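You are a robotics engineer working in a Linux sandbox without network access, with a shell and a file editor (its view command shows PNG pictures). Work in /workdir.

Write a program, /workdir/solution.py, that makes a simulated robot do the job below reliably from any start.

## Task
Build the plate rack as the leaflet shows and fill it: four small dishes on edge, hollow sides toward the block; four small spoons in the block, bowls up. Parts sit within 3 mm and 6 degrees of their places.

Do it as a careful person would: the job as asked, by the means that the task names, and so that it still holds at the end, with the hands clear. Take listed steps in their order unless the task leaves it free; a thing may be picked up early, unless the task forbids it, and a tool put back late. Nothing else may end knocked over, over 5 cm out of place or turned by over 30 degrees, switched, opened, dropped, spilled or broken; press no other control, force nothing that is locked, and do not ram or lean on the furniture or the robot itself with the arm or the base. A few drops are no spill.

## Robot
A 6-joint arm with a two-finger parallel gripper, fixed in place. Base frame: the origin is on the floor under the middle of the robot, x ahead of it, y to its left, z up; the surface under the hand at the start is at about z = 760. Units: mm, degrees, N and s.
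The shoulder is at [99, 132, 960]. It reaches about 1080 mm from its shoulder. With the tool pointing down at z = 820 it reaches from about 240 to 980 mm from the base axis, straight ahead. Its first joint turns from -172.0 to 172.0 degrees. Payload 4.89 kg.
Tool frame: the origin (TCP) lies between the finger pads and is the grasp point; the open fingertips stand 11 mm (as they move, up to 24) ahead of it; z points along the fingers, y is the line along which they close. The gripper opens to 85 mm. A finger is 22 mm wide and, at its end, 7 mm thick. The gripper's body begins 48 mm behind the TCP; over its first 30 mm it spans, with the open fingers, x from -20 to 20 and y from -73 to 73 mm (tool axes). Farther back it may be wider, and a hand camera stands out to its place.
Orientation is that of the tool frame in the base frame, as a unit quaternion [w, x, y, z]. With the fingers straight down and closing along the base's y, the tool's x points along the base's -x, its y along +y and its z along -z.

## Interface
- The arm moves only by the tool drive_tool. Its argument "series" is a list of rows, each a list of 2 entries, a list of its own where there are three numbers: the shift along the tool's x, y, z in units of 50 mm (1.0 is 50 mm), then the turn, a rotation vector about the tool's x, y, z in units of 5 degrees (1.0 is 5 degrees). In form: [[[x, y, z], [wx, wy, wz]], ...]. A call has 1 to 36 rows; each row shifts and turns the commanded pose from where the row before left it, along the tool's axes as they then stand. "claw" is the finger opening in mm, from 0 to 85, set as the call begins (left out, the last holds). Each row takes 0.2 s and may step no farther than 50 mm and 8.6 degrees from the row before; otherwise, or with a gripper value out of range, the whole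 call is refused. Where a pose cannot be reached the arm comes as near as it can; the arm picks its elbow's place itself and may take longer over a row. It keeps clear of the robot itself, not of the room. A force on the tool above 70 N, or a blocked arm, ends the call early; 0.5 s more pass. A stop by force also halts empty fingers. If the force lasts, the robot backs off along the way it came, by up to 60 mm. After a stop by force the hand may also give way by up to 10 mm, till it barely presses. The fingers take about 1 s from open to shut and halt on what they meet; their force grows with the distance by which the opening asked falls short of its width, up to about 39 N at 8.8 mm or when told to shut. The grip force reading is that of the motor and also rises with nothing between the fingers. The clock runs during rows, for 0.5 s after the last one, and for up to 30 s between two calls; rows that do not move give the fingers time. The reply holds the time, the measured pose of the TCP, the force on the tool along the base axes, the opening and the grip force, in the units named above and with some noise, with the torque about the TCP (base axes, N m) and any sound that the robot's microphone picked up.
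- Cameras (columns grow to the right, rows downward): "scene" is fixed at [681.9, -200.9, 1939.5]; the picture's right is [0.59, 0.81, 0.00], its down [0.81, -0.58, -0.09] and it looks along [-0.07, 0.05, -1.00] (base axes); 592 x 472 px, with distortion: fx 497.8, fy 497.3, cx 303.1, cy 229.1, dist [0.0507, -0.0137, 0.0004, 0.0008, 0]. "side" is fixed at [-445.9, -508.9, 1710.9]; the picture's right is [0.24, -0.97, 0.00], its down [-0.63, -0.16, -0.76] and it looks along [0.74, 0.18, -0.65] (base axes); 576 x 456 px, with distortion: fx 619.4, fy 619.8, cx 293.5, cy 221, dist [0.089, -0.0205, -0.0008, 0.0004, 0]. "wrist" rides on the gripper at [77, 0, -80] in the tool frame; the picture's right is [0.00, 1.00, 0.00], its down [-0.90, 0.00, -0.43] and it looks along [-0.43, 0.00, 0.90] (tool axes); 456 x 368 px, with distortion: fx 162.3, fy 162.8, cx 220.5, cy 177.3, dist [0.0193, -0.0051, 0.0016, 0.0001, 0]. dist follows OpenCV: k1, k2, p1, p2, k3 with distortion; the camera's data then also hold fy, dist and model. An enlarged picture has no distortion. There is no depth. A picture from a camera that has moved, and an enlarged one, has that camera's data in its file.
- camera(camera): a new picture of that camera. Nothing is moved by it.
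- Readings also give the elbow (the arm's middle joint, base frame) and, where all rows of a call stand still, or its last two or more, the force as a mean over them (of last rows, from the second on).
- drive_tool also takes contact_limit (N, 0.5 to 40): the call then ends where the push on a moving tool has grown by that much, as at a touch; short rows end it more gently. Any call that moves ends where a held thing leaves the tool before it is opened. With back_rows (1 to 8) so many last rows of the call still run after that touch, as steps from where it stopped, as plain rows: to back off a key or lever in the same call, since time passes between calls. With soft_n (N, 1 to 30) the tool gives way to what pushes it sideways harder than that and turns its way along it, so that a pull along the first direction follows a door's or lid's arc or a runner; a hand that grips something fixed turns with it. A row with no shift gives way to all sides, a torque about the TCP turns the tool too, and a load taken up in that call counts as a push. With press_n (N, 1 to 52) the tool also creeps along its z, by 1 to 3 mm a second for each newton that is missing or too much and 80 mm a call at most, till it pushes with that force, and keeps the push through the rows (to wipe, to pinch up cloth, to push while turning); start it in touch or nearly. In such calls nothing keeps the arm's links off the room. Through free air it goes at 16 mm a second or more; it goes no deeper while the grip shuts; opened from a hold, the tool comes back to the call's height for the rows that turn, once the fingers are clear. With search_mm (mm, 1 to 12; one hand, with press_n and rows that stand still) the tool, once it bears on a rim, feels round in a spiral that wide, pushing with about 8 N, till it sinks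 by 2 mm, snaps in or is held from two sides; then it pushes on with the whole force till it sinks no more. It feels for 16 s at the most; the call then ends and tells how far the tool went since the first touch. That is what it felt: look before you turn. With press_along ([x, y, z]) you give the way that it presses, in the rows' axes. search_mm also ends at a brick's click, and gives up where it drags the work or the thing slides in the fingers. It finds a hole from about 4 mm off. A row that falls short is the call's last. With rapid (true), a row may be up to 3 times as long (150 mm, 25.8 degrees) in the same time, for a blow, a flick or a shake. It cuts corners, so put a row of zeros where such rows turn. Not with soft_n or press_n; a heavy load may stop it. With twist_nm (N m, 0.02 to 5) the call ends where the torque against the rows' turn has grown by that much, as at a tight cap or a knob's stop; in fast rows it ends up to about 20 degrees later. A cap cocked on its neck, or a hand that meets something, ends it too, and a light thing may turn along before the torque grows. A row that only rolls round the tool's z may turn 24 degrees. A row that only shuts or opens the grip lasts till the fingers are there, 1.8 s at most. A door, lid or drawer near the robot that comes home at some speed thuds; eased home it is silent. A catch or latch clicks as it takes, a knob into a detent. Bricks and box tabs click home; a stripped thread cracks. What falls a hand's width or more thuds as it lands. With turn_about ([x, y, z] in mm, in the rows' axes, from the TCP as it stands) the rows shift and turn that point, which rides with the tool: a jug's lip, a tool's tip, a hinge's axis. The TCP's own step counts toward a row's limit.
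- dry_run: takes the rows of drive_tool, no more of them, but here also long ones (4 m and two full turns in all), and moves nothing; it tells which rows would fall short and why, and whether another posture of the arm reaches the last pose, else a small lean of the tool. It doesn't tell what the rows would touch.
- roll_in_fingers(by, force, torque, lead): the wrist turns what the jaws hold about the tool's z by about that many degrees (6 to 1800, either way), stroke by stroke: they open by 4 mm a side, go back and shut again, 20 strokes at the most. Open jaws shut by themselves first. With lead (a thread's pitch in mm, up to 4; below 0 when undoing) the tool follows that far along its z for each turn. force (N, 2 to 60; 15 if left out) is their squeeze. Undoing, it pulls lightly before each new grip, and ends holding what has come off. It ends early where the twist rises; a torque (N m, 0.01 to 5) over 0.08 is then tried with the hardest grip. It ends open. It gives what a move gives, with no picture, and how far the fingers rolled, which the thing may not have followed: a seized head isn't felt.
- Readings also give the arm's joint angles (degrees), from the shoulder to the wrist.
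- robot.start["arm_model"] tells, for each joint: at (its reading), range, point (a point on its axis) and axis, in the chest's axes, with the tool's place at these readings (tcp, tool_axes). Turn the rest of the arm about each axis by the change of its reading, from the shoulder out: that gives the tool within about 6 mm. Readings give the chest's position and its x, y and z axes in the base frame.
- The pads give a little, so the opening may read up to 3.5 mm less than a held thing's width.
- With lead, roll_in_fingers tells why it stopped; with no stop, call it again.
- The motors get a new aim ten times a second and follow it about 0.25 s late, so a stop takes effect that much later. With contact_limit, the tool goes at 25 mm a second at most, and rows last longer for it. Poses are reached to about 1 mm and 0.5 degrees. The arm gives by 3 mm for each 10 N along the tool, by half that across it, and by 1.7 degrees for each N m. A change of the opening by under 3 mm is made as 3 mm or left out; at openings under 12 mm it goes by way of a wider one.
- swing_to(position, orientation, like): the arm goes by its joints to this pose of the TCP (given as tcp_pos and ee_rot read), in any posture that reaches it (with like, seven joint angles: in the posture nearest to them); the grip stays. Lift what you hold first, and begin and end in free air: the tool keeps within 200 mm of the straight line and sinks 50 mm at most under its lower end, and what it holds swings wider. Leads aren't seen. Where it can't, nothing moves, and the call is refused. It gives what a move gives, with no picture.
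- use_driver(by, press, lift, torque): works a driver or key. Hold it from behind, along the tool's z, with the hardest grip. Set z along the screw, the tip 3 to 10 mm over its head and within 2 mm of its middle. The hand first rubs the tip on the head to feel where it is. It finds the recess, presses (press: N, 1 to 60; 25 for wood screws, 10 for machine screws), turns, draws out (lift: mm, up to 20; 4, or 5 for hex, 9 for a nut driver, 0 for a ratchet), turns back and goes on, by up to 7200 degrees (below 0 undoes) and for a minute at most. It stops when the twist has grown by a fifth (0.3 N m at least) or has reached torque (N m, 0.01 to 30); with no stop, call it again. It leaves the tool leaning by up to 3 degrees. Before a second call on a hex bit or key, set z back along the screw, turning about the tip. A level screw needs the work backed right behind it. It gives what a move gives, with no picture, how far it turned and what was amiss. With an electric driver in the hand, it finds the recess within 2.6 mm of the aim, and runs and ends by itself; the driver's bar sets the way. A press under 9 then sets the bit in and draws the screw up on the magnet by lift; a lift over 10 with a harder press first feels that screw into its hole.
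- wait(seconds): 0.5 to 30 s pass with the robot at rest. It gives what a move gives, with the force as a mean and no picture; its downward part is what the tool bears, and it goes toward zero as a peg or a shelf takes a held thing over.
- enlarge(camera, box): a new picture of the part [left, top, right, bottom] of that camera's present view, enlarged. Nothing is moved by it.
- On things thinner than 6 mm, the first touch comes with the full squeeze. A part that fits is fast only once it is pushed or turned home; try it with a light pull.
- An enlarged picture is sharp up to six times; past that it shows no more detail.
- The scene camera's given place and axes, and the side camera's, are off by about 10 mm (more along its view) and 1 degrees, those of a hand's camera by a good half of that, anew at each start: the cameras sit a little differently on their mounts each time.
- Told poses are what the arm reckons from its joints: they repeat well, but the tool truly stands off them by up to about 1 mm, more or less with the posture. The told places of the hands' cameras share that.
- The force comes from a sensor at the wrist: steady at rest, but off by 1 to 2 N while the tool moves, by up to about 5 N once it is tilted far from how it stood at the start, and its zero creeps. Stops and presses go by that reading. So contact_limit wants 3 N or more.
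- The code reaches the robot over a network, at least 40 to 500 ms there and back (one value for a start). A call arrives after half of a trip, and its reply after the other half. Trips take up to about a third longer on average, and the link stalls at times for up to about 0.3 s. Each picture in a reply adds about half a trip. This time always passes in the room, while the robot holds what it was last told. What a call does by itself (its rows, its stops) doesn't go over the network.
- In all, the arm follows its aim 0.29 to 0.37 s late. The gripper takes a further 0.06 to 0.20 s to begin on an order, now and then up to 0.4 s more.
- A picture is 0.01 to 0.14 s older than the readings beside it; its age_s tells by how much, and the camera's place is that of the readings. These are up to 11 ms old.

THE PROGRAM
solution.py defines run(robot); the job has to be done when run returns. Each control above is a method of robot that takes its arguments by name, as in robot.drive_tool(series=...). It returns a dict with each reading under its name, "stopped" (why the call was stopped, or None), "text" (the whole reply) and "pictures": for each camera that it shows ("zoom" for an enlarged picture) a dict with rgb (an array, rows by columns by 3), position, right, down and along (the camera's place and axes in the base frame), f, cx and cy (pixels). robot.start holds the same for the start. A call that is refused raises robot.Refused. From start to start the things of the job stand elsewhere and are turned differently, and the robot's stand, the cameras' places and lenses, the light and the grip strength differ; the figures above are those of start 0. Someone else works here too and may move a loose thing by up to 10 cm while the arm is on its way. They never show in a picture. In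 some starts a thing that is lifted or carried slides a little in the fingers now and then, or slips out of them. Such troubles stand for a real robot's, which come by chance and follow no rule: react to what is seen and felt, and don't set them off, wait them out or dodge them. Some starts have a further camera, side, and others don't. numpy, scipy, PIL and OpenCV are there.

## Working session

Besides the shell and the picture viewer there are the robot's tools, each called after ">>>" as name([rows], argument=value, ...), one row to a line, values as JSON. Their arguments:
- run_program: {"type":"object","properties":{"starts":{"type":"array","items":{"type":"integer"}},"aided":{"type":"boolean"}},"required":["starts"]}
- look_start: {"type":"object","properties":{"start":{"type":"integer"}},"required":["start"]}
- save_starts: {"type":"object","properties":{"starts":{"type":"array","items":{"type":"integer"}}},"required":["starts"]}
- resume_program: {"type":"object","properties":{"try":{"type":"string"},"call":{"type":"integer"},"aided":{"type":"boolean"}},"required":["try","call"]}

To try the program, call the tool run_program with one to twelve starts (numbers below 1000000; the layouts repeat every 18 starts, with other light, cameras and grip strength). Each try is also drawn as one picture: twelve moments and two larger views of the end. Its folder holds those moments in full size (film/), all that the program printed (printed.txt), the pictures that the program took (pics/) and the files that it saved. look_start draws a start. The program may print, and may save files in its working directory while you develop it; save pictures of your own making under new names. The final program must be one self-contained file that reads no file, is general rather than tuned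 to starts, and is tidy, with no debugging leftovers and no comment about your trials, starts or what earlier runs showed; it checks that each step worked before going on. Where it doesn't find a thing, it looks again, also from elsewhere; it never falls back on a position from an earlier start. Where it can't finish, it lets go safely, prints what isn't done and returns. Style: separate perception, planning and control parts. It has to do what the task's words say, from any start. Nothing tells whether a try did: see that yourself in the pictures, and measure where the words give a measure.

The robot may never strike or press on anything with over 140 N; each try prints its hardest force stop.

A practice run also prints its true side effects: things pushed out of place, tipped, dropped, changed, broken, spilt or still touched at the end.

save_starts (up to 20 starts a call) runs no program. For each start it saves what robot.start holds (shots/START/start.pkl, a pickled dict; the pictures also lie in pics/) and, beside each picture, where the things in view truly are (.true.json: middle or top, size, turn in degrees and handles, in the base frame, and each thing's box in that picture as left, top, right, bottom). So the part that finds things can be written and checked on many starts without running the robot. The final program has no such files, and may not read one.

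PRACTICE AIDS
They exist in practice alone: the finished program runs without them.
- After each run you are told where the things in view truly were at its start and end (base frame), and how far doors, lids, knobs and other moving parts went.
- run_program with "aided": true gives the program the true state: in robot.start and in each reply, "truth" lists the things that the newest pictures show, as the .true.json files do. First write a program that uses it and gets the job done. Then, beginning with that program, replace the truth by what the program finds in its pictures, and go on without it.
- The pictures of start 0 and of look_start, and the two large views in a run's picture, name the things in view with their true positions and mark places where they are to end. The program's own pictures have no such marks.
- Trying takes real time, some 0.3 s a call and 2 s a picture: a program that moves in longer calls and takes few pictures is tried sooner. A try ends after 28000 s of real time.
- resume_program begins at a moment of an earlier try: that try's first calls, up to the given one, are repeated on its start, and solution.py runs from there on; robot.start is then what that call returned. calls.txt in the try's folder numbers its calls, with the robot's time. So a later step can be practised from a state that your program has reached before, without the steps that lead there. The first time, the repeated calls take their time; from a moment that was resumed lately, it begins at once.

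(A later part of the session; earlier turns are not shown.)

```bash
cd /workdir; cat src/30_planning.py
```

```text
# ----------------------------------------------------------------------------------------
# Planning: the arm's postures, what is in its way, routes and grasps
# ----------------------------------------------------------------------------------------


class Posture(NamedTuple):
    angles: np.ndarray      # the first joint, the wrist's pitch and roll, and the last joint
    limbs: np.ndarray       # balls that cover the arm
    spare: float            # the angle that is left to the nearest limit


class Kinematics:
    """The arm with its elbow up, from the model that the robot gives of itself."""

    def __init__(self, start):
        model = start['arm_model']
        chest = pose(np.array(start['chest axes']).T, start['chest position'])
        self.foot, shoulder, _, elbow, forearm, link, wrist = apply(chest, model['point'])
        left = chest[:3, :3] @ model['axis'][1]
        self.shoulder_side, self.elbow_side, self.wrist_side = np.array([shoulder, elbow, wrist]) @ left - self.foot @ left
        self.upper_arm = np.linalg.norm(np.cross(elbow - shoulder, left))
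        self.forearm = np.linalg.norm(np.cross(forearm - elbow, left))
        pointing = chest[:3, :3] @ model['axis'][6]
        self.link = np.linalg.norm(np.cross(wrist - link, pointing))
        self.hand = (apply(chest, model['tcp']) - link) @ pointing
        self.low, self.high = np.delete(np.array(model['range']), 2, 0).T
        self.stand = [Solid(shift(self.foot - 50 * UP), (72, 72, 120), True),
                      Solid(shift(self.foot - [110, 0, 260]), (210, 130, 100))]

    @staticmethod
    def attitude(angles):
        swing, pitch, roll, spin = angles
        return turn(UP, swing) @ turn(EY, -pitch) @ turn(EX, roll) @ TOOL_DOWN @ turn(UP, spin)

    def posture(self, tool):
        """The arm's posture at a pose of the tool, or None if that is out of its range."""
        x, z = tool[:3, 0], tool[:3, 2]
        wrist = tool[:3, 3] - self.hand * z - self.foot
        reach = np.hypot(wrist[0], wrist[1])
        if reach < self.wrist_side + 40:
            return None
        swing = bearing(wrist) - np.degrees(np.arcsin(self.wrist_side / reach))
        ahead, left = heading(swing), heading(swing + 90)
        roll = np.degrees(np.arcsin(np.clip(z @ left, -1, 1)))
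        if abs(roll) > 80:
            return None
        link = unit(np.cross(z, left))
        pitch = bearing([link @ ahead, link[2]])
        spin = bearing([-link @ x, np.cross(link, z) @ x])
        joint = wrist - self.link * link
        span = np.hypot(joint @ ahead, joint[2])
        bend = (span ** 2 - self.upper_arm ** 2 - self.forearm ** 2) / (2 * self.upper_arm * self.forearm)
        if abs(bend) >= 1:
            return None
        bend = np.arccos(bend)
        lean = np.arctan2(joint @ ahead, joint[2]) - np.arctan2(np.sin(bend), self.upper_arm / self.forearm + np.cos(bend))
        joints = np.array([swing, np.degrees(lean), np.degrees(bend), np.degrees(lean + bend) + pitch, 90 + roll, spin])
        spare = min(*joints - self.low, *self.high - joints, joints[2] - 11, 75 - abs(roll))
        if spare < -3:
            return None
        elbow = self.upper_arm * (np.sin(lean) * ahead + np.cos(lean) * UP)
        end = joint - (self.wrist_side - self.elbow_side) * left
        limbs = np.r_[beads(self.shoulder_side * left, elbow + self.shoulder_side * left, 9, 55),
                      beads(elbow + self.elbow_side * left, end, 11, 43),
                      beads(end - 22 * left, joint, 5, 44),
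                      beads(joint - 22 * link, wrist, 4, 44)]
        return Posture(np.array([swing, pitch, roll, spin]), moved_balls(shift(self.foot), limbs), spare)


def gap_between(first, second):
    apart_by = np.linalg.norm(first[:, None, :3] - second[None, :, :3], axis=2)
    return (apart_by - first[:, None, 3] - second[None, :, 3]).min()


class Planner:
    """Judges poses and finds routes among the solids that it is given, for the arm and its load."""

    def __init__(self, kinematics, solids, load=None):
        self.kinematics, self.solids, self.load = kinematics, solids, load

    def clearance(self, tool, extras=None):
        """The least gap that the arm leaves, with further balls that ride with the tool.

        A joint's limit counts like a thing in the way.  The load's gap counts twice, so that it is carried low.
        """
        posture = self.kinematics.posture(tool)
        if posture is None:
            return -np.inf
        limbs = posture.limbs
        hand = moved_balls(tool, PALM if extras is None else np.r_[PALM, extras])
        gaps = [distances(np.r_[limbs[9:], hand], self.solids).min(),
                distances(np.r_[limbs[16:], hand], self.kinematics.stand).min(),
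                gap_between(limbs[:20], hand[3:]),
                gap_between(limbs[:9], np.r_[limbs[24:], hand[:3]]) + 10,
                8 * (posture.spare - 4)]
        if self.load:
            carried = moved_balls(tool @ self.load.pose, self.load.kind.balls)
            gaps += [2 * distances(carried, self.solids + self.kinematics.stand).min(), gap_between(limbs[:20], carried)]
        return min(gaps)

    def lifted(self, tool, height):
        """The pose raised to the height, and drawn in toward the robot as far as its reach demands."""
        raised = shift(0, 0, max(height - tool[2, 3], 0)) @ tool
        for back in range(0, 300, 15) if height > tool[2, 3] else []:
            choice = shift(-back * level(tool[:3, 3] - self.kinematics.foot)) @ raised
            posture = self.kinematics.posture(choice)
            if posture and posture.spare > 7:
                return choice
        return raised

    def path(self, start, goal, height, bulge):
        """Poses that rise to the height, cross while the wrist turns, and sink, with eased corners."""
        ends = [self.kinematics.posture(tool) for tool in (start, goal)]
        a, b = start[:3, 3], goal[:3, 3]
        spin = apart(start, goal)[1] if None in ends else np.abs(ends[1].angles - ends[0].angles)[1:].sum()
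        over_a, over_b = (self.lifted(tool, height)[:3, 3] for tool in (start, goal))
        middle = (over_a + over_b) / 2 + bulge * level(a + b)
        keys = np.c_[[a, over_a, middle, over_b, b], [0, 0, 0.5, 1, 1]]
        steps = np.diff(keys, axis=0)
        times = np.r_[0, np.cumsum(np.maximum(np.linalg.norm(steps[:, :3], axis=1) / 38, steps[:, 3] * spin / 6))]
        marks = np.linspace(0, times[-1], int(np.ceil(times[-1])) + 1)
        keys = np.array([np.interp(marks, times + 1e-9 * np.arange(5), column) for column in keys.T]).T
        keys = ndimage.convolve1d(np.r_[keys, keys[-1:]], [0.25, 0.5, 0.25], axis=0, mode='nearest')
        poses = []
        for *place, share in keys:
            attitude = blend(start, goal, share) if None in ends else \
                self.kinematics.attitude((1 - share) * ends[0].angles + share * ends[1].angles)
            poses.append(pose(attitude[:3, :3], place))
        return poses

    def routes(self, start, goal, extras):
        """Free routes between two poses, the short and roomy ones first."""
        limits = [max(self.clearance(tool, extras), -60) for tool in (start, goal)]
        if limits[1] < -2:
            return
        top = max(start[2, 3], goal[2, 3])
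        shapes = [(-np.inf, 0)] + [(top + rise, bulge) for bulge in (0, -90, 90) for rise in (0, 20, 45, 80, 130, 200, 300)]
        tight = []
        for shape in shapes:
            poses = self.path(start, goal, *shape)
            checked = poses + [blend(a, b, 0.5) for a, b in zip([start] + poses, poses)]
            wanted = np.full(len(checked), 30.0)
            for end, limit in zip((start, goal), limits):
                aside = [np.hypot(*(tool - end)[:2, 3]) + 2 * apart(end, tool)[1] for tool in checked]
                wanted = np.minimum(wanted, limit + np.array(aside) / 4 - 2)
            gaps = np.array([self.clearance(tool, extras) for tool in checked])
            if np.all(gaps >= wanted):
                yield poses
            elif np.all(gaps >= np.minimum(wanted, 10)):
                tight.append((np.min(gaps - wanted), poses))
        for _, poses in sorted(tight, key=lambda entry: -entry[0]):
            yield poses

    def viewpoints(self, mount, target, distance, count, extras):
        """Sets of poses that see the target from so many sides, the nearest and most upright first."""
        slants = [(0, 0)] + [(degrees, way) for degrees in (20, 40) for way in range(0, 360, 45)]
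        wishes = sorted(itertools.product((0, 180, 45, -45, 90, -90, 135, -135), slants),
                        key=lambda wish: min(abs(wish[0]), 190 - abs(wish[0])) + 3 * wish[1][0])
        for further, (spin, (degrees, way)) in itertools.product((0, 80, 170), wishes):
            middle = turn(heading(way), degrees) @ frame([0, 0, 0], -UP, -level(target)) @ turn(UP, spin)
            tools = [view_pose(mount, target, distance + further, middle @ turn(heading(360 * side / count), 14))
                     for side in range(count)]
            if all(self.clearance(tool, extras) > 22 for tool in tools):
                yield tools

    def vantages(self, mount, target, distance, azimuth, extras):
        """Poses that look down on the target at a slant, from about that direction."""
        for slant, aside, spin in itertools.product((45, 35, 25), (0, 12, -12), (0, 180, 60, -60, 120, -120)):
            way = heading(azimuth + aside)
            attitude = turn(np.cross(UP, way), slant) @ frame([0, 0, 0], -UP, -way) @ turn(UP, spin)
            tool = view_pose(mount, target, distance, attitude)
            if self.clearance(tool, extras) > 22:
                yield tool

    def circuit(self, mount, target, distance, extras):
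        """Poses that see the target from all round, with the hand turned in different ways and looking past it."""
        for index, (spin, glance) in enumerate(((-80, 20), (0, -20), (0, 20), (80, 20), (150, -20))):
            upright = frame([0, 0, 0], -UP, -level(target)) @ turn(UP, spin)
            for tilt, aside in itertools.product((25, 12), (0, 40, -40, 80, -80, 120, -120)):
                attitude = turn(heading(bearing(target) + 144 * index + aside), tilt) @ upright
                tool = view_pose(mount, target, distance, attitude) @ turn_at(mount[:3, 3], EX, glance)
                if self.clearance(tool, extras) > 22:
                    yield tool
                    break


def view_pose(mount, target, distance, attitude):
    """The tool's pose that shows the target clear of the fingers, along the attitude's z."""
    axes = (attitude @ turn(EY, 6))[:3, :3]
    return pose(axes, target - distance * attitude[:3, 2] - axes @ mount[:3, 3])


class Bench:
    """What is known of the table: the base with the parts on it, the leaflet, and the loose things."""

    def __init__(self):
        self.table, self.base, self.leaflet = TABLE, None, None
        self.built, self.loose, self.row = [], [], [-350, 350]
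        self.vacated, self.phantoms, self.failed_grasps = [], [], []

    def free_places(self, kind=None):
        return [place for place in PLACES if kind in (None, place.kind) and place not in self.built]

    def next_place(self):
        """The leaflet's order; spoons go in from the robot's side, so the farthest slot comes first."""
        places = self.free_places(self.free_places()[0].kind)
        return max(places, key=lambda place: np.linalg.norm((self.base @ place.pose)[:2, 3]) * (place.kind is SPOON))

    def rack(self):
        return [Thing(BASE, self.base)] + [Thing(place.kind, self.base @ place.pose) for place in self.built]

    def doubts(self, thing):
        """How often a near look showed no such thing there."""
        return sum(map(thing.overlaps, self.phantoms))

    def lacks(self, kind):
        return sum(thing.kind is kind and not self.doubts(thing) for thing in self.loose) < len(self.free_places(kind))

    def known(self):
        return self.rack() + [Thing(LEAFLET, self.leaflet)] + self.loose

    def admit(self, things):
        """Takes up those of the things, which are of one kind, that are likeliest to be real and meant for the rack."""
        for thing in sorted(things, key=lambda thing: thing.lie.least - thing.quality + 0.2 * self.doubts(thing)):
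            aside, behind, _ = apply(inverse(self.leaflet), thing.points.mean(0))
            wanted = sum(other.kind is thing.kind for other in self.loose) <= len(self.free_places(thing.kind))
            if wanted and thing.quality > thing.lie.least and behind < 250 and not thing.clashes(self.known()):
                self.loose.append(thing)
                self.row.append(aside)

    def things(self, without=None):
        """The solids of all that stands up from the table."""
        if self.leaflet is None:
            return [Solid(shift(0, 0, self.table), (3000, 3000, LEAFLET_HEIGHT + 10))]
        return self.outskirts() + bulk_of(thing for thing in self.known() if thing is not without)

    def outskirts(self):
        """The table behind the leaflet and beyond the ends of the row of parts counts as cluttered."""
        return [Solid(self.leaflet @ shift(x, y, 0), (500, 500, LEAFLET_HEIGHT))
                for x, y in ((min(self.row) - 650, 470), (max(self.row) + 615, 470), (0, 790))]

    def solids(self, without=None):
        boards = Solid(shift(0, 0, self.table + BOARD - 100), (3000, 3000, 100))
        sockets = [SOCKETS._replace(pose=thing.pose @ SOCKETS.pose) for thing in self.vacated if thing.kind is DIVIDER]
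        return [boards] + sockets + self.things(without)


class Grasp(NamedTuple):
    """The tool's pose on a thing, the thing's pose in the tool once it is lifted, and what speaks against it."""
    tool: np.ndarray
    held: np.ndarray
    opening: float
    cost: float
    slack: float = 3    # how far short of that pose the hand may be stopped
    nips: tuple = ()    # the openings through which the fingers shut while it begins to rise
    rough: bool = False  # whether it is left to chance how the thing sits in the fingers


def firm_grasp(tool, *details):
    return Grasp(tool, inverse(tool), *details)


def divider_grasps(where):
    """On the top bar, leaning so that the camera sees the legs from the side; one that lies flat is pinched from above."""
    def on_bar(spot, lean, pitch, way, depth):
        return shift(spot) @ turn(EX, lean) @ frame([0, 0, 0], -UP, way) @ turn(EY, pitch) @ shift(0, 0, depth - fingertip(0))

    for side, way in itertools.product((1, -1), (EX, -EX)):
        for pitch in (0, 20, -20):
            yield firm_grasp(on_bar([0, 0, 0], 24 * side, pitch, way, 18), 20, abs(pitch) / 3)
        for x, lean in itertools.product((0, 28, -28), (35, 45, 55, 65, 75)):
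            yield firm_grasp(on_bar([x, 0, 0], lean * side, 0, way, 16), 16, lean / 5 + abs(x) / 7, 9)
        for x, z, lean in itertools.product((0, 28, -28), (0, -CROSSBAR), range(50, 131, 10)):
            tool = on_bar([x, 0, z], lean * side, 0, way, 8)
            slant = angle_between((where @ tool)[:3, 2], -UP)
            if slant < 25:
                yield firm_grasp(tool, 16, (8 if z else 45) + slant / 2 + abs(x) / 7, 6.3)


def divider_rests(bench):
    """Flat on the base's free half, with the top bar jutting out over an edge, where a finger can get under it."""
    return [frame([*bar, WIRE], outward, np.cross(outward, UP)) for bar, outward in (((80, 100), EY), ((80, -100), -EY), ((186, 0), EX))]


def block_rests(bench):
    """On the table beside the base, away from its free half."""
    return [shift(x, y, BLOCK_HEIGHT - BASE_HEIGHT) for x in (-110, -70, 270) for y in (-122, 122)]


def spoon_rests(bench):
    """Where spoons were laid out."""
    return [inverse(bench.base) @ thing.pose for thing in bench.vacated if thing.kind is SPOON]


def block_grasps(where):
    for pitch, offset, way in itertools.product((0, 20, -20), (0, 25, -25), (EX, -EX)):
        tool = frame([offset, 0, -4], -UP, way) @ turn(EY, pitch)
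        yield firm_grasp(tool, 58, abs(pitch) / 4 + abs(offset) / 4)


def dish_grasps(where, opening=16):
    """On the brim, which turns flat to the pads; where the dish lies flat, leaning outward with one finger low under it."""
    for tilt, direction, side in itertools.product((48, 70, 90), range(0, 360, 12), (1, -1)):
        sin, cos, outward = np.sin(np.radians(tilt)), np.cos(np.radians(tilt)), heading(direction)
        along, across = -(sin * outward + cos * UP), cos * outward - sin * UP
        middle, depth = ((RIM + BRIM + 3) * cos + 1.5 * sin) / 2, (90 - tilt) / 9 - BRIM * sin - 0.5
        tool = frame(middle * across + (depth - fingertip(opening)) * along, along, side * np.cross(across, along))
        held = frame([0, -side, fingertip(2) + BRIM + 0.5], -side * EY, -UP)
        slant = angle_between((where @ tool)[:3, 2], -UP)
        if slant < 62:
            cost = abs(tilt - angle_between(where[:3, 2], UP) - 48) / 4 - 20 * (where[2, :3] @ outward)
            yield Grasp(tool, held, opening, cost, 3.5, (7.5, 4.4) if tilt < 60 else ())


def spoon_grasps(where, opening=19):
    """On the edges of the handle, leaning over the bowl; else a pinch from above, however it is rolled."""
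    def on_handle(x, tilt, way):
        along = rotation(EY * tilt) @ -UP
        corner = FINGER_WIDTH / 2 * abs(along[0])
        height = min(1, corner - 5)
        return frame([x, 0, height] - fingertip(opening) * along, along, way), (height - corner - 1.5) / along[2]

    for twin, tilt in itertools.product(SPOON.twins, (50, 55, 45, 60)):
        if abs(where[2, 1]) < 0.4 and (where @ twin)[2, 2] > -0.2:
            tool, slack = on_handle(-19, tilt, UP)
            yield firm_grasp(twin @ tool, opening, abs(tilt - 50) / 2, slack)
    unrolled = turn(EX, np.degrees(np.arctan2(-where[2, 1], where[2, 2])))
    for x, tilt, way in itertools.product((-19, -48, 8), (0, 25, -25), (EX, -EX)):
        tool, slack = on_handle(x, tilt, way)
        cost = 8 + abs(tilt) / 4 + abs(x + 10) / 8
        yield Grasp(unrolled @ tool, inverse(tool), opening, cost, slack + 5 * abs(where[2, 1]), rough=True)


class Handling(NamedTuple):
    """How a kind of part is taken and set down."""
    grasps: Callable
    width: tuple        # the least and greatest opening at which the fingers hold it
    play: tuple         # how far it may sit off in the fingers: shifts and turns in its own axes
    hover: float        # the height above its place at which it is clear of the rack
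    way_in: tuple       # steps from there to just over its seat: along the base, and up
    push: float         # the force with which it may be pushed in
    search: float       # how far round the hand may feel for its seat
    short: float        # how far above its place the hand has to stop
    slack: float        # how much higher still it may be let go
    release: float      # the opening that lets it go
    lift: float = 35    # how far it is raised before it is carried
    rests: Callable = None  # gives poses, in the base's axes, in which it can be laid down to be taken anew


HANDLING = {
    DIVIDER: Handling(divider_grasps, (4, 7.5), play=(2, 0.4, 1, 2, 1, 0.2), hover=30, way_in=((0, HOLE_DEPTH + 4),),
                      push=8, search=2.5, short=-3, slack=7, release=14, rests=divider_rests),
    BLOCK: Handling(block_grasps, (37.5, 42), play=(2, 0.3, 1, 0.3, 2, 0.2), hover=30, way_in=((0, DOWEL_HEIGHT + 4),),
                    push=8, search=2.5, short=-3, slack=4.5, release=60, rests=block_rests),
    DISH: Handling(dish_grasps, (1.2, 3.5), play=(0, 0, 0.3, 0.5, 0.5, 2),
                   hover=135, way_in=((-6.7, 128), (-6.7, 108.5), (3.8, 108), (3.3, 14), (0, 12)),
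                   push=8, search=0, short=-4, slack=16, release=12.5, lift=85),
    SPOON: Handling(spoon_grasps, (8.5, 12.5), play=(2, 0.3, 0.3, 0.5, 2, 0.5), hover=70, way_in=((0, SLOT_DEPTH + 4),),
                    push=4, search=0, short=4, slack=6, release=19, rests=spoon_rests)}


class Plan(NamedTuple):
    """A grasp, the motions that raise the thing, and the pose on the base to which it goes: its place, or else a rest."""
    merit: float
    grasp: Grasp
    way_up: list
    goal: np.ndarray
    direct: bool


def way_up(kind, where, direct):
    """A lying divider would turn in the fingers, so on the way to its place it is first tipped up on its legs."""
    slant, motions = angle_between(where[:3, 2], UP), [np.eye(4)]
    if kind is DIVIDER and direct and slant > 30:
        motions = [shift(0, 0, 3) @ turn_at(apply(where, -LEG * UP), np.cross(where[:3, 2], UP), degrees)
                   for degrees in np.linspace(0, slant - 25, 6)[1:]]
    return motions + [shift(0, 0, 25) @ motions[-1]]


class GraspPlanner:
    """Finds the ways to take one loose thing."""

    def __init__(self, kinematics, bench, thing):
        self.kinematics, self.bench, self.thing, self.kind = kinematics, bench, thing, thing.kind
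        self.planner, self.others = Planner(kinematics, bench.solids(thing)), bench.things(thing)

    def room_to_take(self, where, grasp, motions):
        tool, clearance = where @ grasp.tool, self.planner.clearance
        shallow = tool @ shift(0, 0, -grasp.slack)
        if apply(shallow, finger_corners(grasp.opening))[:, 2].min() < min(self.bench.table + BOARD, self.kind.lowest(where)) - 1:
            return -np.inf
        jaws = np.r_[fingers(grasp.opening), fingers(grasp.opening) * [1, 0, 1, 1]]
        return min(clearance(tool) + 8, clearance(tool @ shift(0, 0, -40)), clearance(shift(0, 0, 105) @ motions[-1] @ tool),
                   *(clearance(motion @ tool) + 8 for motion in motions[2:-1:2]),
                   2 * distances(moved_balls(shallow, jaws), self.others).min() + 16)

    def room_to_set(self, tool, grasp):
        clearance = self.planner.clearance
        return min(clearance(shift(0, 0, 20) @ tool, fingers(grasp.opening)) + 10, clearance(tool) + 8,
                   clearance(tool @ shift(0, 0, -30)) + 25, clearance(shift(0, 0, 130) @ tool))

    def between(self, where, goals, direct):
        """The plans that bring the thing from a pose to one of the goals, the best first; each goal comes with its cost."""
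        plans, motions = [], way_up(self.kind, where, direct)
        for grasp in HANDLING[self.kind].grasps(where) if goals else []:
            if direct and grasp.rough:
                continue
            taking, room = where @ grasp.tool, self.room_to_take(where, grasp, motions)
            failures = sum(np.max(apart(taking, tool) / np.array([25, 8])) < 1 for tool in self.bench.failed_grasps)
            for (cost, goal), twin in itertools.product(goals if room > 4 else [], self.kind.twins):
                setting = self.bench.base @ goal @ twin @ inverse(grasp.held)
                least = min(room, self.room_to_set(setting, grasp), 28)
                if least > 4:
                    first, last = (self.kinematics.posture(tool).angles[1:] for tool in (taking, setting))
                    effort = np.abs(last - first).sum() / 50 + (abs(first[2]) + abs(last[2])) / 100
                    plans.append(Plan(least - effort - cost - grasp.cost - 12 * failures, grasp, motions, goal @ twin, direct))
        return sorted(plans, key=lambda plan: -plan.merit)

    def gap(self, goal, solids):
        return distances(moved_balls(self.bench.base @ goal, self.kind.balls), solids).min()

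    def free_rests(self):
        rests = HANDLING[self.kind].rests
        return [rest for rest in (rests(self.bench) if rests else []) if self.gap(shift(0, 0, 5) @ rest, self.others) > 3]

    def plans(self, place):
        """The plans for a place; a thing that no good grasp takes there goes to a rest from which one does."""
        base, loose = self.bench.base, bulk_of(thing for thing in self.bench.loose if thing is not self.thing)
        goals, rests = [(0, place.pose)] if self.gap(place.pose, loose) > 0 else [], self.free_rests()
        plans = self.between(self.thing.pose, goals, True)
        rested = any(apart(base @ rest, self.thing.pose)[0] < 12 for rest in rests)
        if plans and plans[0].merit > (-25 if rested else -5):
            return plans
        onward = [(15 - plan.merit, rest) for rest in rests for plan in self.between(base @ rest, goals, True)[:1]]
        plans += self.between(self.thing.pose, sorted(onward, key=lambda entry: entry[0])[:4], False)
        return sorted(plans, key=lambda plan: -plan.merit)

    def asides(self):
        """The plans that only get the thing out of the way."""
        return self.between(self.thing.pose, [(0, rest) for rest in self.free_rests()], False)
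```

```bash
cd /workdir; cat src/40_control.py src/50_scout.py
```

```text
# ----------------------------------------------------------------------------------------
# Control: the arm and its camera
# ----------------------------------------------------------------------------------------


class Mishap(Exception):
    """A step did not go as it should."""


class Arm:
    """Moves the tool and keeps track of the pose that it was last told to take."""

    def __init__(self, robot):
        self.robot, self.reading = robot, robot.start
        self.aim = self.tool

    @property
    def tool(self):
        w, x, y, z = self.reading['ee_rot']
        return pose(Rotation.from_quat([x, y, z, w]).as_matrix(), self.reading['tcp_pos'])

    @property
    def opening(self):
        return self.reading['width']

    def rows(self, poses):
        steps = [inverse(a) @ b for a, b in zip([self.aim] + poses, poses)]
        return [[(step[:3, 3] / 50).tolist(), (rotation_vector(step) / 5).tolist()] for step in steps]

    def can_follow(self, poses):
        every = len(poses) // 36 + 1
        return 'would fall short' not in self.robot.dry_run(series=self.rows(poses[::-every][::-1]))

    def follow(self, poses, **options):
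        """Goes through the poses; tells whether nothing stopped the arm."""
        while poses:
            batch, poses = poses[:36], poses[36:]
            try:
                self.reading = self.robot.drive_tool(series=self.rows(batch), **options)
            except self.robot.Refused as refusal:
                raise Mishap(f'a move was refused: {refusal}') from refusal
            if self.reading['stopped']:
                self.aim = self.tool
                return False
            self.aim = batch[-1]
        return True

    def travel(self, poses, step=48, **options):
        """A long move through free air that has to arrive."""
        for _ in range(3):
            rows = lines([self.aim] + poses, step, 8)
            if not self.follow(rows + rows[-1:], **options):
                raise Mishap(f'the arm was stopped: {self.reading["stopped"]}')
            distance, angle = apart(self.tool, poses[-1])
            if distance < 4 and angle < 2:
                self.aim = blend(self.aim, self.tool, 0.4)
                return
            self.aim, poses = self.tool, poses[-1:]
        raise Mishap('the arm fell short')

    def move(self, goal, step=20, **options):
        return self.follow(line(self.aim, goal, step, step / 4), **options)

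    def creep(self, goal, near=1.5, push=8):
        """Feels its way toward the goal; tells whether it came that near to it."""
        for force in (4, push):
            arrived = self.move(goal, 3, contact_limit=force)
            if arrived or apart(self.tool, goal)[0] < near:
                break
        self.rest()
        return apart(self.tool, goal)[0] < near + arrived

    def search(self, width, push):
        """Pushes down and feels round in a spiral until the load sinks."""
        self.follow([self.aim] * 2, press_n=push, search_mm=width, press_along=(-self.aim[2, :3]).tolist())
        self.aim = self.tool
        self.rest()

    def settle(self, goal, points, tolerance=0.5):
        """Corrects the pose until these points of the tool are where the goal has them."""
        for _ in range(5):
            if np.linalg.norm(apply(goal, points) - apply(self.tool, points), axis=1).max() < tolerance:
                break
            self.aim = blend(self.aim, self.tool, 0.5)
            self.move(goal, 8)

    def grip(self, opening):
        self.follow([self.aim], claw=opening)
        self.rest()

    def rest(self):
        self.follow([self.aim])


def told_eye(picture):
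    return frame(picture['position'], picture['along'], picture['right'])


class Camera:
    """The camera on the hand, and where on the hand it is believed to sit."""

    def __init__(self, arm):
        self.arm, self.mount, self.offsets = arm, HAND_CAMERA, []
        self.whole = arm.robot.start['pictures'].get('wrist') or arm.robot.camera(camera='wrist')['pictures']['wrist']

    def look(self, points=None):
        """A new picture with the arm at rest, enlarged to the points if some are given."""
        self.arm.rest()
        tool = self.arm.tool
        whole = View(self.whole, tool @ self.mount)
        pixels = whole.project(points) if points is not None else np.array([[0, 0], whole.size])
        low = np.clip(pixels.min(0) - 3, 0, whole.size - 40)
        high = np.clip(pixels.max(0) + 3, low + 40, whole.size)
        picture = self.arm.robot.enlarge(camera='wrist', box=[*map(float, low), *map(float, high)])['pictures']['zoom']
        exact = told_eye(picture) @ inverse(HAND_CAMERA)
        self.offsets.append(tool[:3, 3] - exact[:3, 3])
        exact = shift(np.mean(self.offsets[-12:], axis=0)) @ exact
        return View(picture, exact @ self.mount, exact, self.arm.opening)


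class Pilot:
    """Takes the tool along free routes, with its load: a thing whose pose is given in the tool's axes."""

    def __init__(self, arm, bench):
        self.arm, self.bench, self.load = arm, bench, None
        self.kinematics = Kinematics(arm.robot.start)

    @property
    def planner(self):
        return Planner(self.kinematics, self.bench.solids(), self.load)

    def extras(self, opening=None):
        """The balls that cover the fingers, as they are and at another opening."""
        return np.concatenate([fingers(width) for width in (self.arm.opening, opening) if width is not None])

    def go(self, goal, opening=None):
        """Tells whether there was a route to the goal."""
        options = {'step': 20} if self.load else {} if opening is None else {'claw': opening}
        for poses in itertools.islice(self.planner.routes(self.arm.aim, goal, self.extras(opening)), 4):
            if self.arm.can_follow(poses):
                self.arm.travel(poses, **options)
                return True
        return False

    def withdraw(self, goal):
        """Goes straight toward the goal for as long as the arm itself has room."""
        clearance = Planner(self.kinematics, self.bench.solids()).clearance
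        self.arm.follow(list(itertools.takewhile(lambda tool: clearance(tool) > -25, line(self.arm.aim, goal, 9, 2))))

    def rise(self):
        self.withdraw(self.planner.lifted(self.arm.aim, min(self.bench.table + 300, self.arm.aim[2, 3] + 130)))


# ----------------------------------------------------------------------------------------
# The job: looking round
# ----------------------------------------------------------------------------------------


class Scout:
    """Takes the camera round the table and keeps the bench up to date."""

    def __init__(self, pilot):
        self.pilot, self.arm, self.bench, self.camera = pilot, pilot.arm, pilot.bench, Camera(pilot.arm)

    def begin(self):
        rise = max(self.bench.table + 400 - self.arm.aim[2, 3], 1)
        self.arm.travel([shift(0, 0, rise) @ self.arm.aim], claw=85)
        self.seek_base()
        self.calibrate(470)
        self.survey()
        self.calibrate(230)

    def overlook(self, spot, half):
        """A picture from high above of the square round a spot, or None if the arm can't get there."""
        for lean in (0.15, 0.35, 0.55, 0.75):
            attitude = frame(spot, lean * level(spot) - UP, -level(spot))
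            tool = view_pose(self.camera.mount, spot, 480 * np.hypot(1, lean), attitude)
            if self.pilot.planner.clearance(tool) > 22 and self.pilot.go(tool, 85):
                return self.camera.look(apply(frame(spot, UP, level(spot)), corners([-half, half], [-half, half], [0])))
        return None

    def seek_base(self):
        """Looks where the overhead camera suggests the base, then all round."""
        picture = self.arm.robot.camera(camera='scene')['pictures']['scene']
        view, top = View(picture, told_eye(picture)), shift(0, 0, self.bench.table + BASE_HEIGHT)
        hints = Survey([view], view.on_plane(view.centre, top)[0], 650).candidates(BASE.outline, top, range(0, 180, 3), 2)
        ring = [apply(top, radius * heading(degrees)) for radius in (550, 800) for degrees in range(-90, 91, 30)]
        for spot in [hint[:3, 3] for _, hint in hints] + ring:
            view = self.overlook(spot, 240)
            sighting = view and sight_base(view, spot)
            if sighting:
                self.bench.base = sighting.pose
                return
        raise Mishap('the base was not found')

    def calibrate(self, distance):
        """Measures the camera's mount and the base's pose together, on the base's holes."""
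        bench = self.bench
        for _ in range(4):
            sightings, target = [], apply(bench.base, 0.7 * HOLES.mean(0))
            for tool in self.pilot.planner.circuit(self.camera.mount, target, distance, self.pilot.extras()):
                if self.pilot.go(tool):
                    sighting = sight_base(self.camera.look(BASE.hull(bench.base, distance / 10)), bench.base[:3, 3])
                    if sighting:
                        bench.base = sighting.pose
                        sightings.append(sighting)
            if len(sightings) < 4:
                self.seek_base()
                continue
            mount, base, error = calibrate(sightings, bench.base)
            if error < distance / 130:
                self.camera.mount, bench.base, bench.table = mount, base, base[2, 3] - BASE_HEIGHT
                return
        raise Mishap('the hand camera could not be measured')

    def sweep(self, further, count):
        """Pictures along an arc round the robot that runs so much further out than the base."""
        middle = self.bench.base[:3, 3]
        radius = np.hypot(*middle[:2]) + further
        angles = bearing(middle) + np.degrees(170 / radius) * np.arange(-count, count + 1)
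        if bearing(self.arm.aim[:3, 3]) > bearing(middle):
            angles = angles[::-1]
        views = [self.overlook(radius * heading(degrees) + middle[2] * UP, 230) for degrees in angles]
        return [view for view in views if view]

    def survey(self, upset=None, spot=None):
        """Finds the leaflet and the loose parts, of which one kind may have fallen near a spot; looks on while some are lacking."""
        bench, views = self.bench, self.sweep(0, 3)
        for further, radius in ((260, 370), (-130, 720), (400, 720)):
            views += self.sweep(further, 3)
            if bench.leaflet is None:
                found = find(Survey(views, bench.base[:3, 3], 400), LEAFLET, LAID_OUT[LEAFLET], bench.table, 5)
                bench.leaflet = found[0].pose if found else None
            if bench.leaflet is not None:
                self.take_stock(Survey(views, bench.base[:3, 3], 720), upset and Survey(views, spot, radius, upset is SPOON), upset)
                if not any(map(bench.lacks, HANDLING)):
                    return
        if bench.leaflet is None:
            raise Mishap('the leaflet was not found')

    def take_stock(self, survey, around_spot, upset):
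        """Lists the loose things.  Those that have stayed come first, then the plainest kinds; they rule out others in their room."""
        bench = self.bench
        known, bench.loose = [thing for thing in bench.loose if not bench.doubts(thing)], []
        bench.admit([examine(survey.views, thing.kind, thing.lie, thing.pose) for thing in known])
        for kind in (BLOCK, DISH, SPOON, DIVIDER):
            if kind is upset or bench.lacks(kind):
                found = find(survey, kind, LAID_OUT[kind], bench.table, 16, bench.known())
                if upset:
                    found += find(around_spot if kind is upset else survey, kind, FALLEN[kind], bench.table, 12, bench.known())
                bench.admit(found)

    def find_base(self):
        """Measures the base anew, with whatever is on it."""
        bench = self.bench
        tops = [moved_outline(place.pose, BLOCK.outline) for place in bench.built if place.kind is BLOCK]
        rack = Kind('rack', np.concatenate([BASE.outline] + tops), [])
        lie = LAID_OUT[BASE]._replace(turns=range(0, 360, 3), least=0.35)
        found = find(Survey(self.sweep(0, 1), bench.base[:3, 3], 400), rack, lie, bench.table, 5)
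        if not found:
            raise Mishap('the base was not found again')
        bench.base = min((found[0].pose @ twin for twin in BASE.twins), key=lambda where: apart(where, bench.base)[1])
        first, second = (fit_rack([view], bench.base, bench.built).pose for view in self.views_of(BASE.hull(bench.base, 10), 330))
        bench.base = blend(first, second, 0.5)

    def views_of(self, points, distance, count=2, opening=None):
        """Near pictures of the points, from so many sides."""
        choices = self.pilot.planner.viewpoints(self.camera.mount, points.mean(0), distance, count, self.pilot.extras(opening))
        for tools in itertools.islice(choices, 8):
            first = np.argmin([apart(tool, self.arm.aim)[0] for tool in tools])
            views = [self.camera.look(points) for tool in tools[first:] + tools[:first] if self.pilot.go(tool, opening)]
            if len(views) == count:
                return views
        raise Mishap('no way was found to a near view')

    def inspect(self, thing):
        """Measures a loose thing from near by; tells whether it is there."""
        result = measure(self.views_of(thing.kind.hull(thing.pose, 12), 220, 4 if thing.fallen or thing.kind is DIVIDER else 2, 20), thing)
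        if result.quality < 0.85 * thing.lie.least:
            self.bench.loose.remove(thing)
            self.bench.phantoms.append(thing)
            return False
        thing.pose = result.pose
        self.bench.loose = [other for other in self.bench.loose if other is thing or not thing.overlaps(other)]
        return True

    def confirm(self, thing):
        """Checks from where the hand is that the thing has stayed in its place."""
        view = self.camera.look(thing.kind.hull(thing.pose, 8))
        if fit([view], thing.kind.outline, thing.pose, (1, 1, 1, 0.5, 0.5, 0.5), (4, 2), 0.7).quality < 0.3:
            self.bench.phantoms.append(thing)
            raise Mishap('it is no longer where it was seen')

    def follow_base(self, least=0.0):
        """Keeps up with the base, which slides easily; shifts below 'least' are put down to the view."""
        bench = self.bench
        result = fit_rack([self.camera.look(BASE.hull(bench.base, 10))], bench.base, bench.built)
        if result.quality < 0.48:
            raise Mishap('the base has moved')
        if np.abs(BASE.hull(result.pose) - BASE.hull(bench.base)).max() > least:
            bench.base = result.pose

    def sight_slots(self):
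        """The base's pose as the block's slots show it from here."""
        base, seat = self.bench.base, STEPS[1][0].pose
        view = self.camera.look(BLOCK.hull(base @ seat, 10))
        result = fit([view], moved_outline(seat, BLOCK.outline), base, (2, 2, 0, 0, 0, 1), about=base @ seat)
        if result.quality < 0.35:
            raise Mishap('the base has moved')
        return result.pose

    def view_load(self):
        load = self.pilot.load
        if load.kind is not SPOON:
            return self.camera.look(load.kind.hull(self.arm.tool @ load.pose, 25))
        view = self.camera.look(apply(self.arm.tool @ load.pose, corners([-85, 45], [-10, 10], [-8, 8])))
        view.opening = None
        return view

    def check_load(self):
        """Measures how the load sits in the fingers."""
        load, view = self.pilot.load, self.view_load()
        result = fit_held(view, load.kind, view.tool @ load.pose, HANDLING[load.kind].play)
        if result.quality < 0.3:
            raise Mishap(f'the {load.kind.name} is not seen in the fingers')
        load.pose, load.quality = inverse(view.tool) @ result.pose, result.quality

    def load_stays(self, place):
        """Tells whether the load, sunk into its place, still sits in the fingers as it did."""
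        load, view = self.pilot.load, self.view_load()
        where = view.tool @ load.pose
        rows = above(self.bench.base[2, 3] + place.sunk, where, held_outline(load.kind, apply(inverse(where), view.eye[:3, 3])))
        return fit([view], rows, where, (2, 1, 1, 2, 2, 1), (5, 2), 0.7).quality > 0.7 * min(load.quality, 0.65)

    def view_from(self, azimuth, points):
        """A slanting picture of the points, or None if the arm can't get there."""
        tools = self.pilot.planner.vantages(self.camera.mount, points.mean(0), 290, azimuth, self.pilot.extras())
        return self.camera.look(points) if any(map(self.pilot.go, itertools.islice(tools, 6))) else None

    def review(self, kind):
        """Looks at the rack from two sides: which places for a kind are no longer filled, and what has fallen into others."""
        bench, places = self.bench, [place for place in PLACES if place.kind is kind]
        points = np.concatenate([kind.hull(bench.base @ place.pose, 15) for place in places])
        front = bearing(bench.base[:3, 1] * np.sign(apply(inverse(bench.base), self.pilot.kinematics.foot)[1]))
        views = [view for view in (self.view_from(front + aside, points) for aside in (45, -45)) if view]
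        if not views:
            raise Mishap('no way was found to a view of the rack')
        strays = []
        for place in places:
            result = fit_standing(views, place, bench.base)
            if place in bench.built and result.quality < STANDING[kind]:
                bench.built.remove(place)
            elif place not in bench.built and result.quality > STANDING[kind]:
                strays.append(Thing(kind, result.pose, FALLEN[kind], 1.0))
        return strays
```

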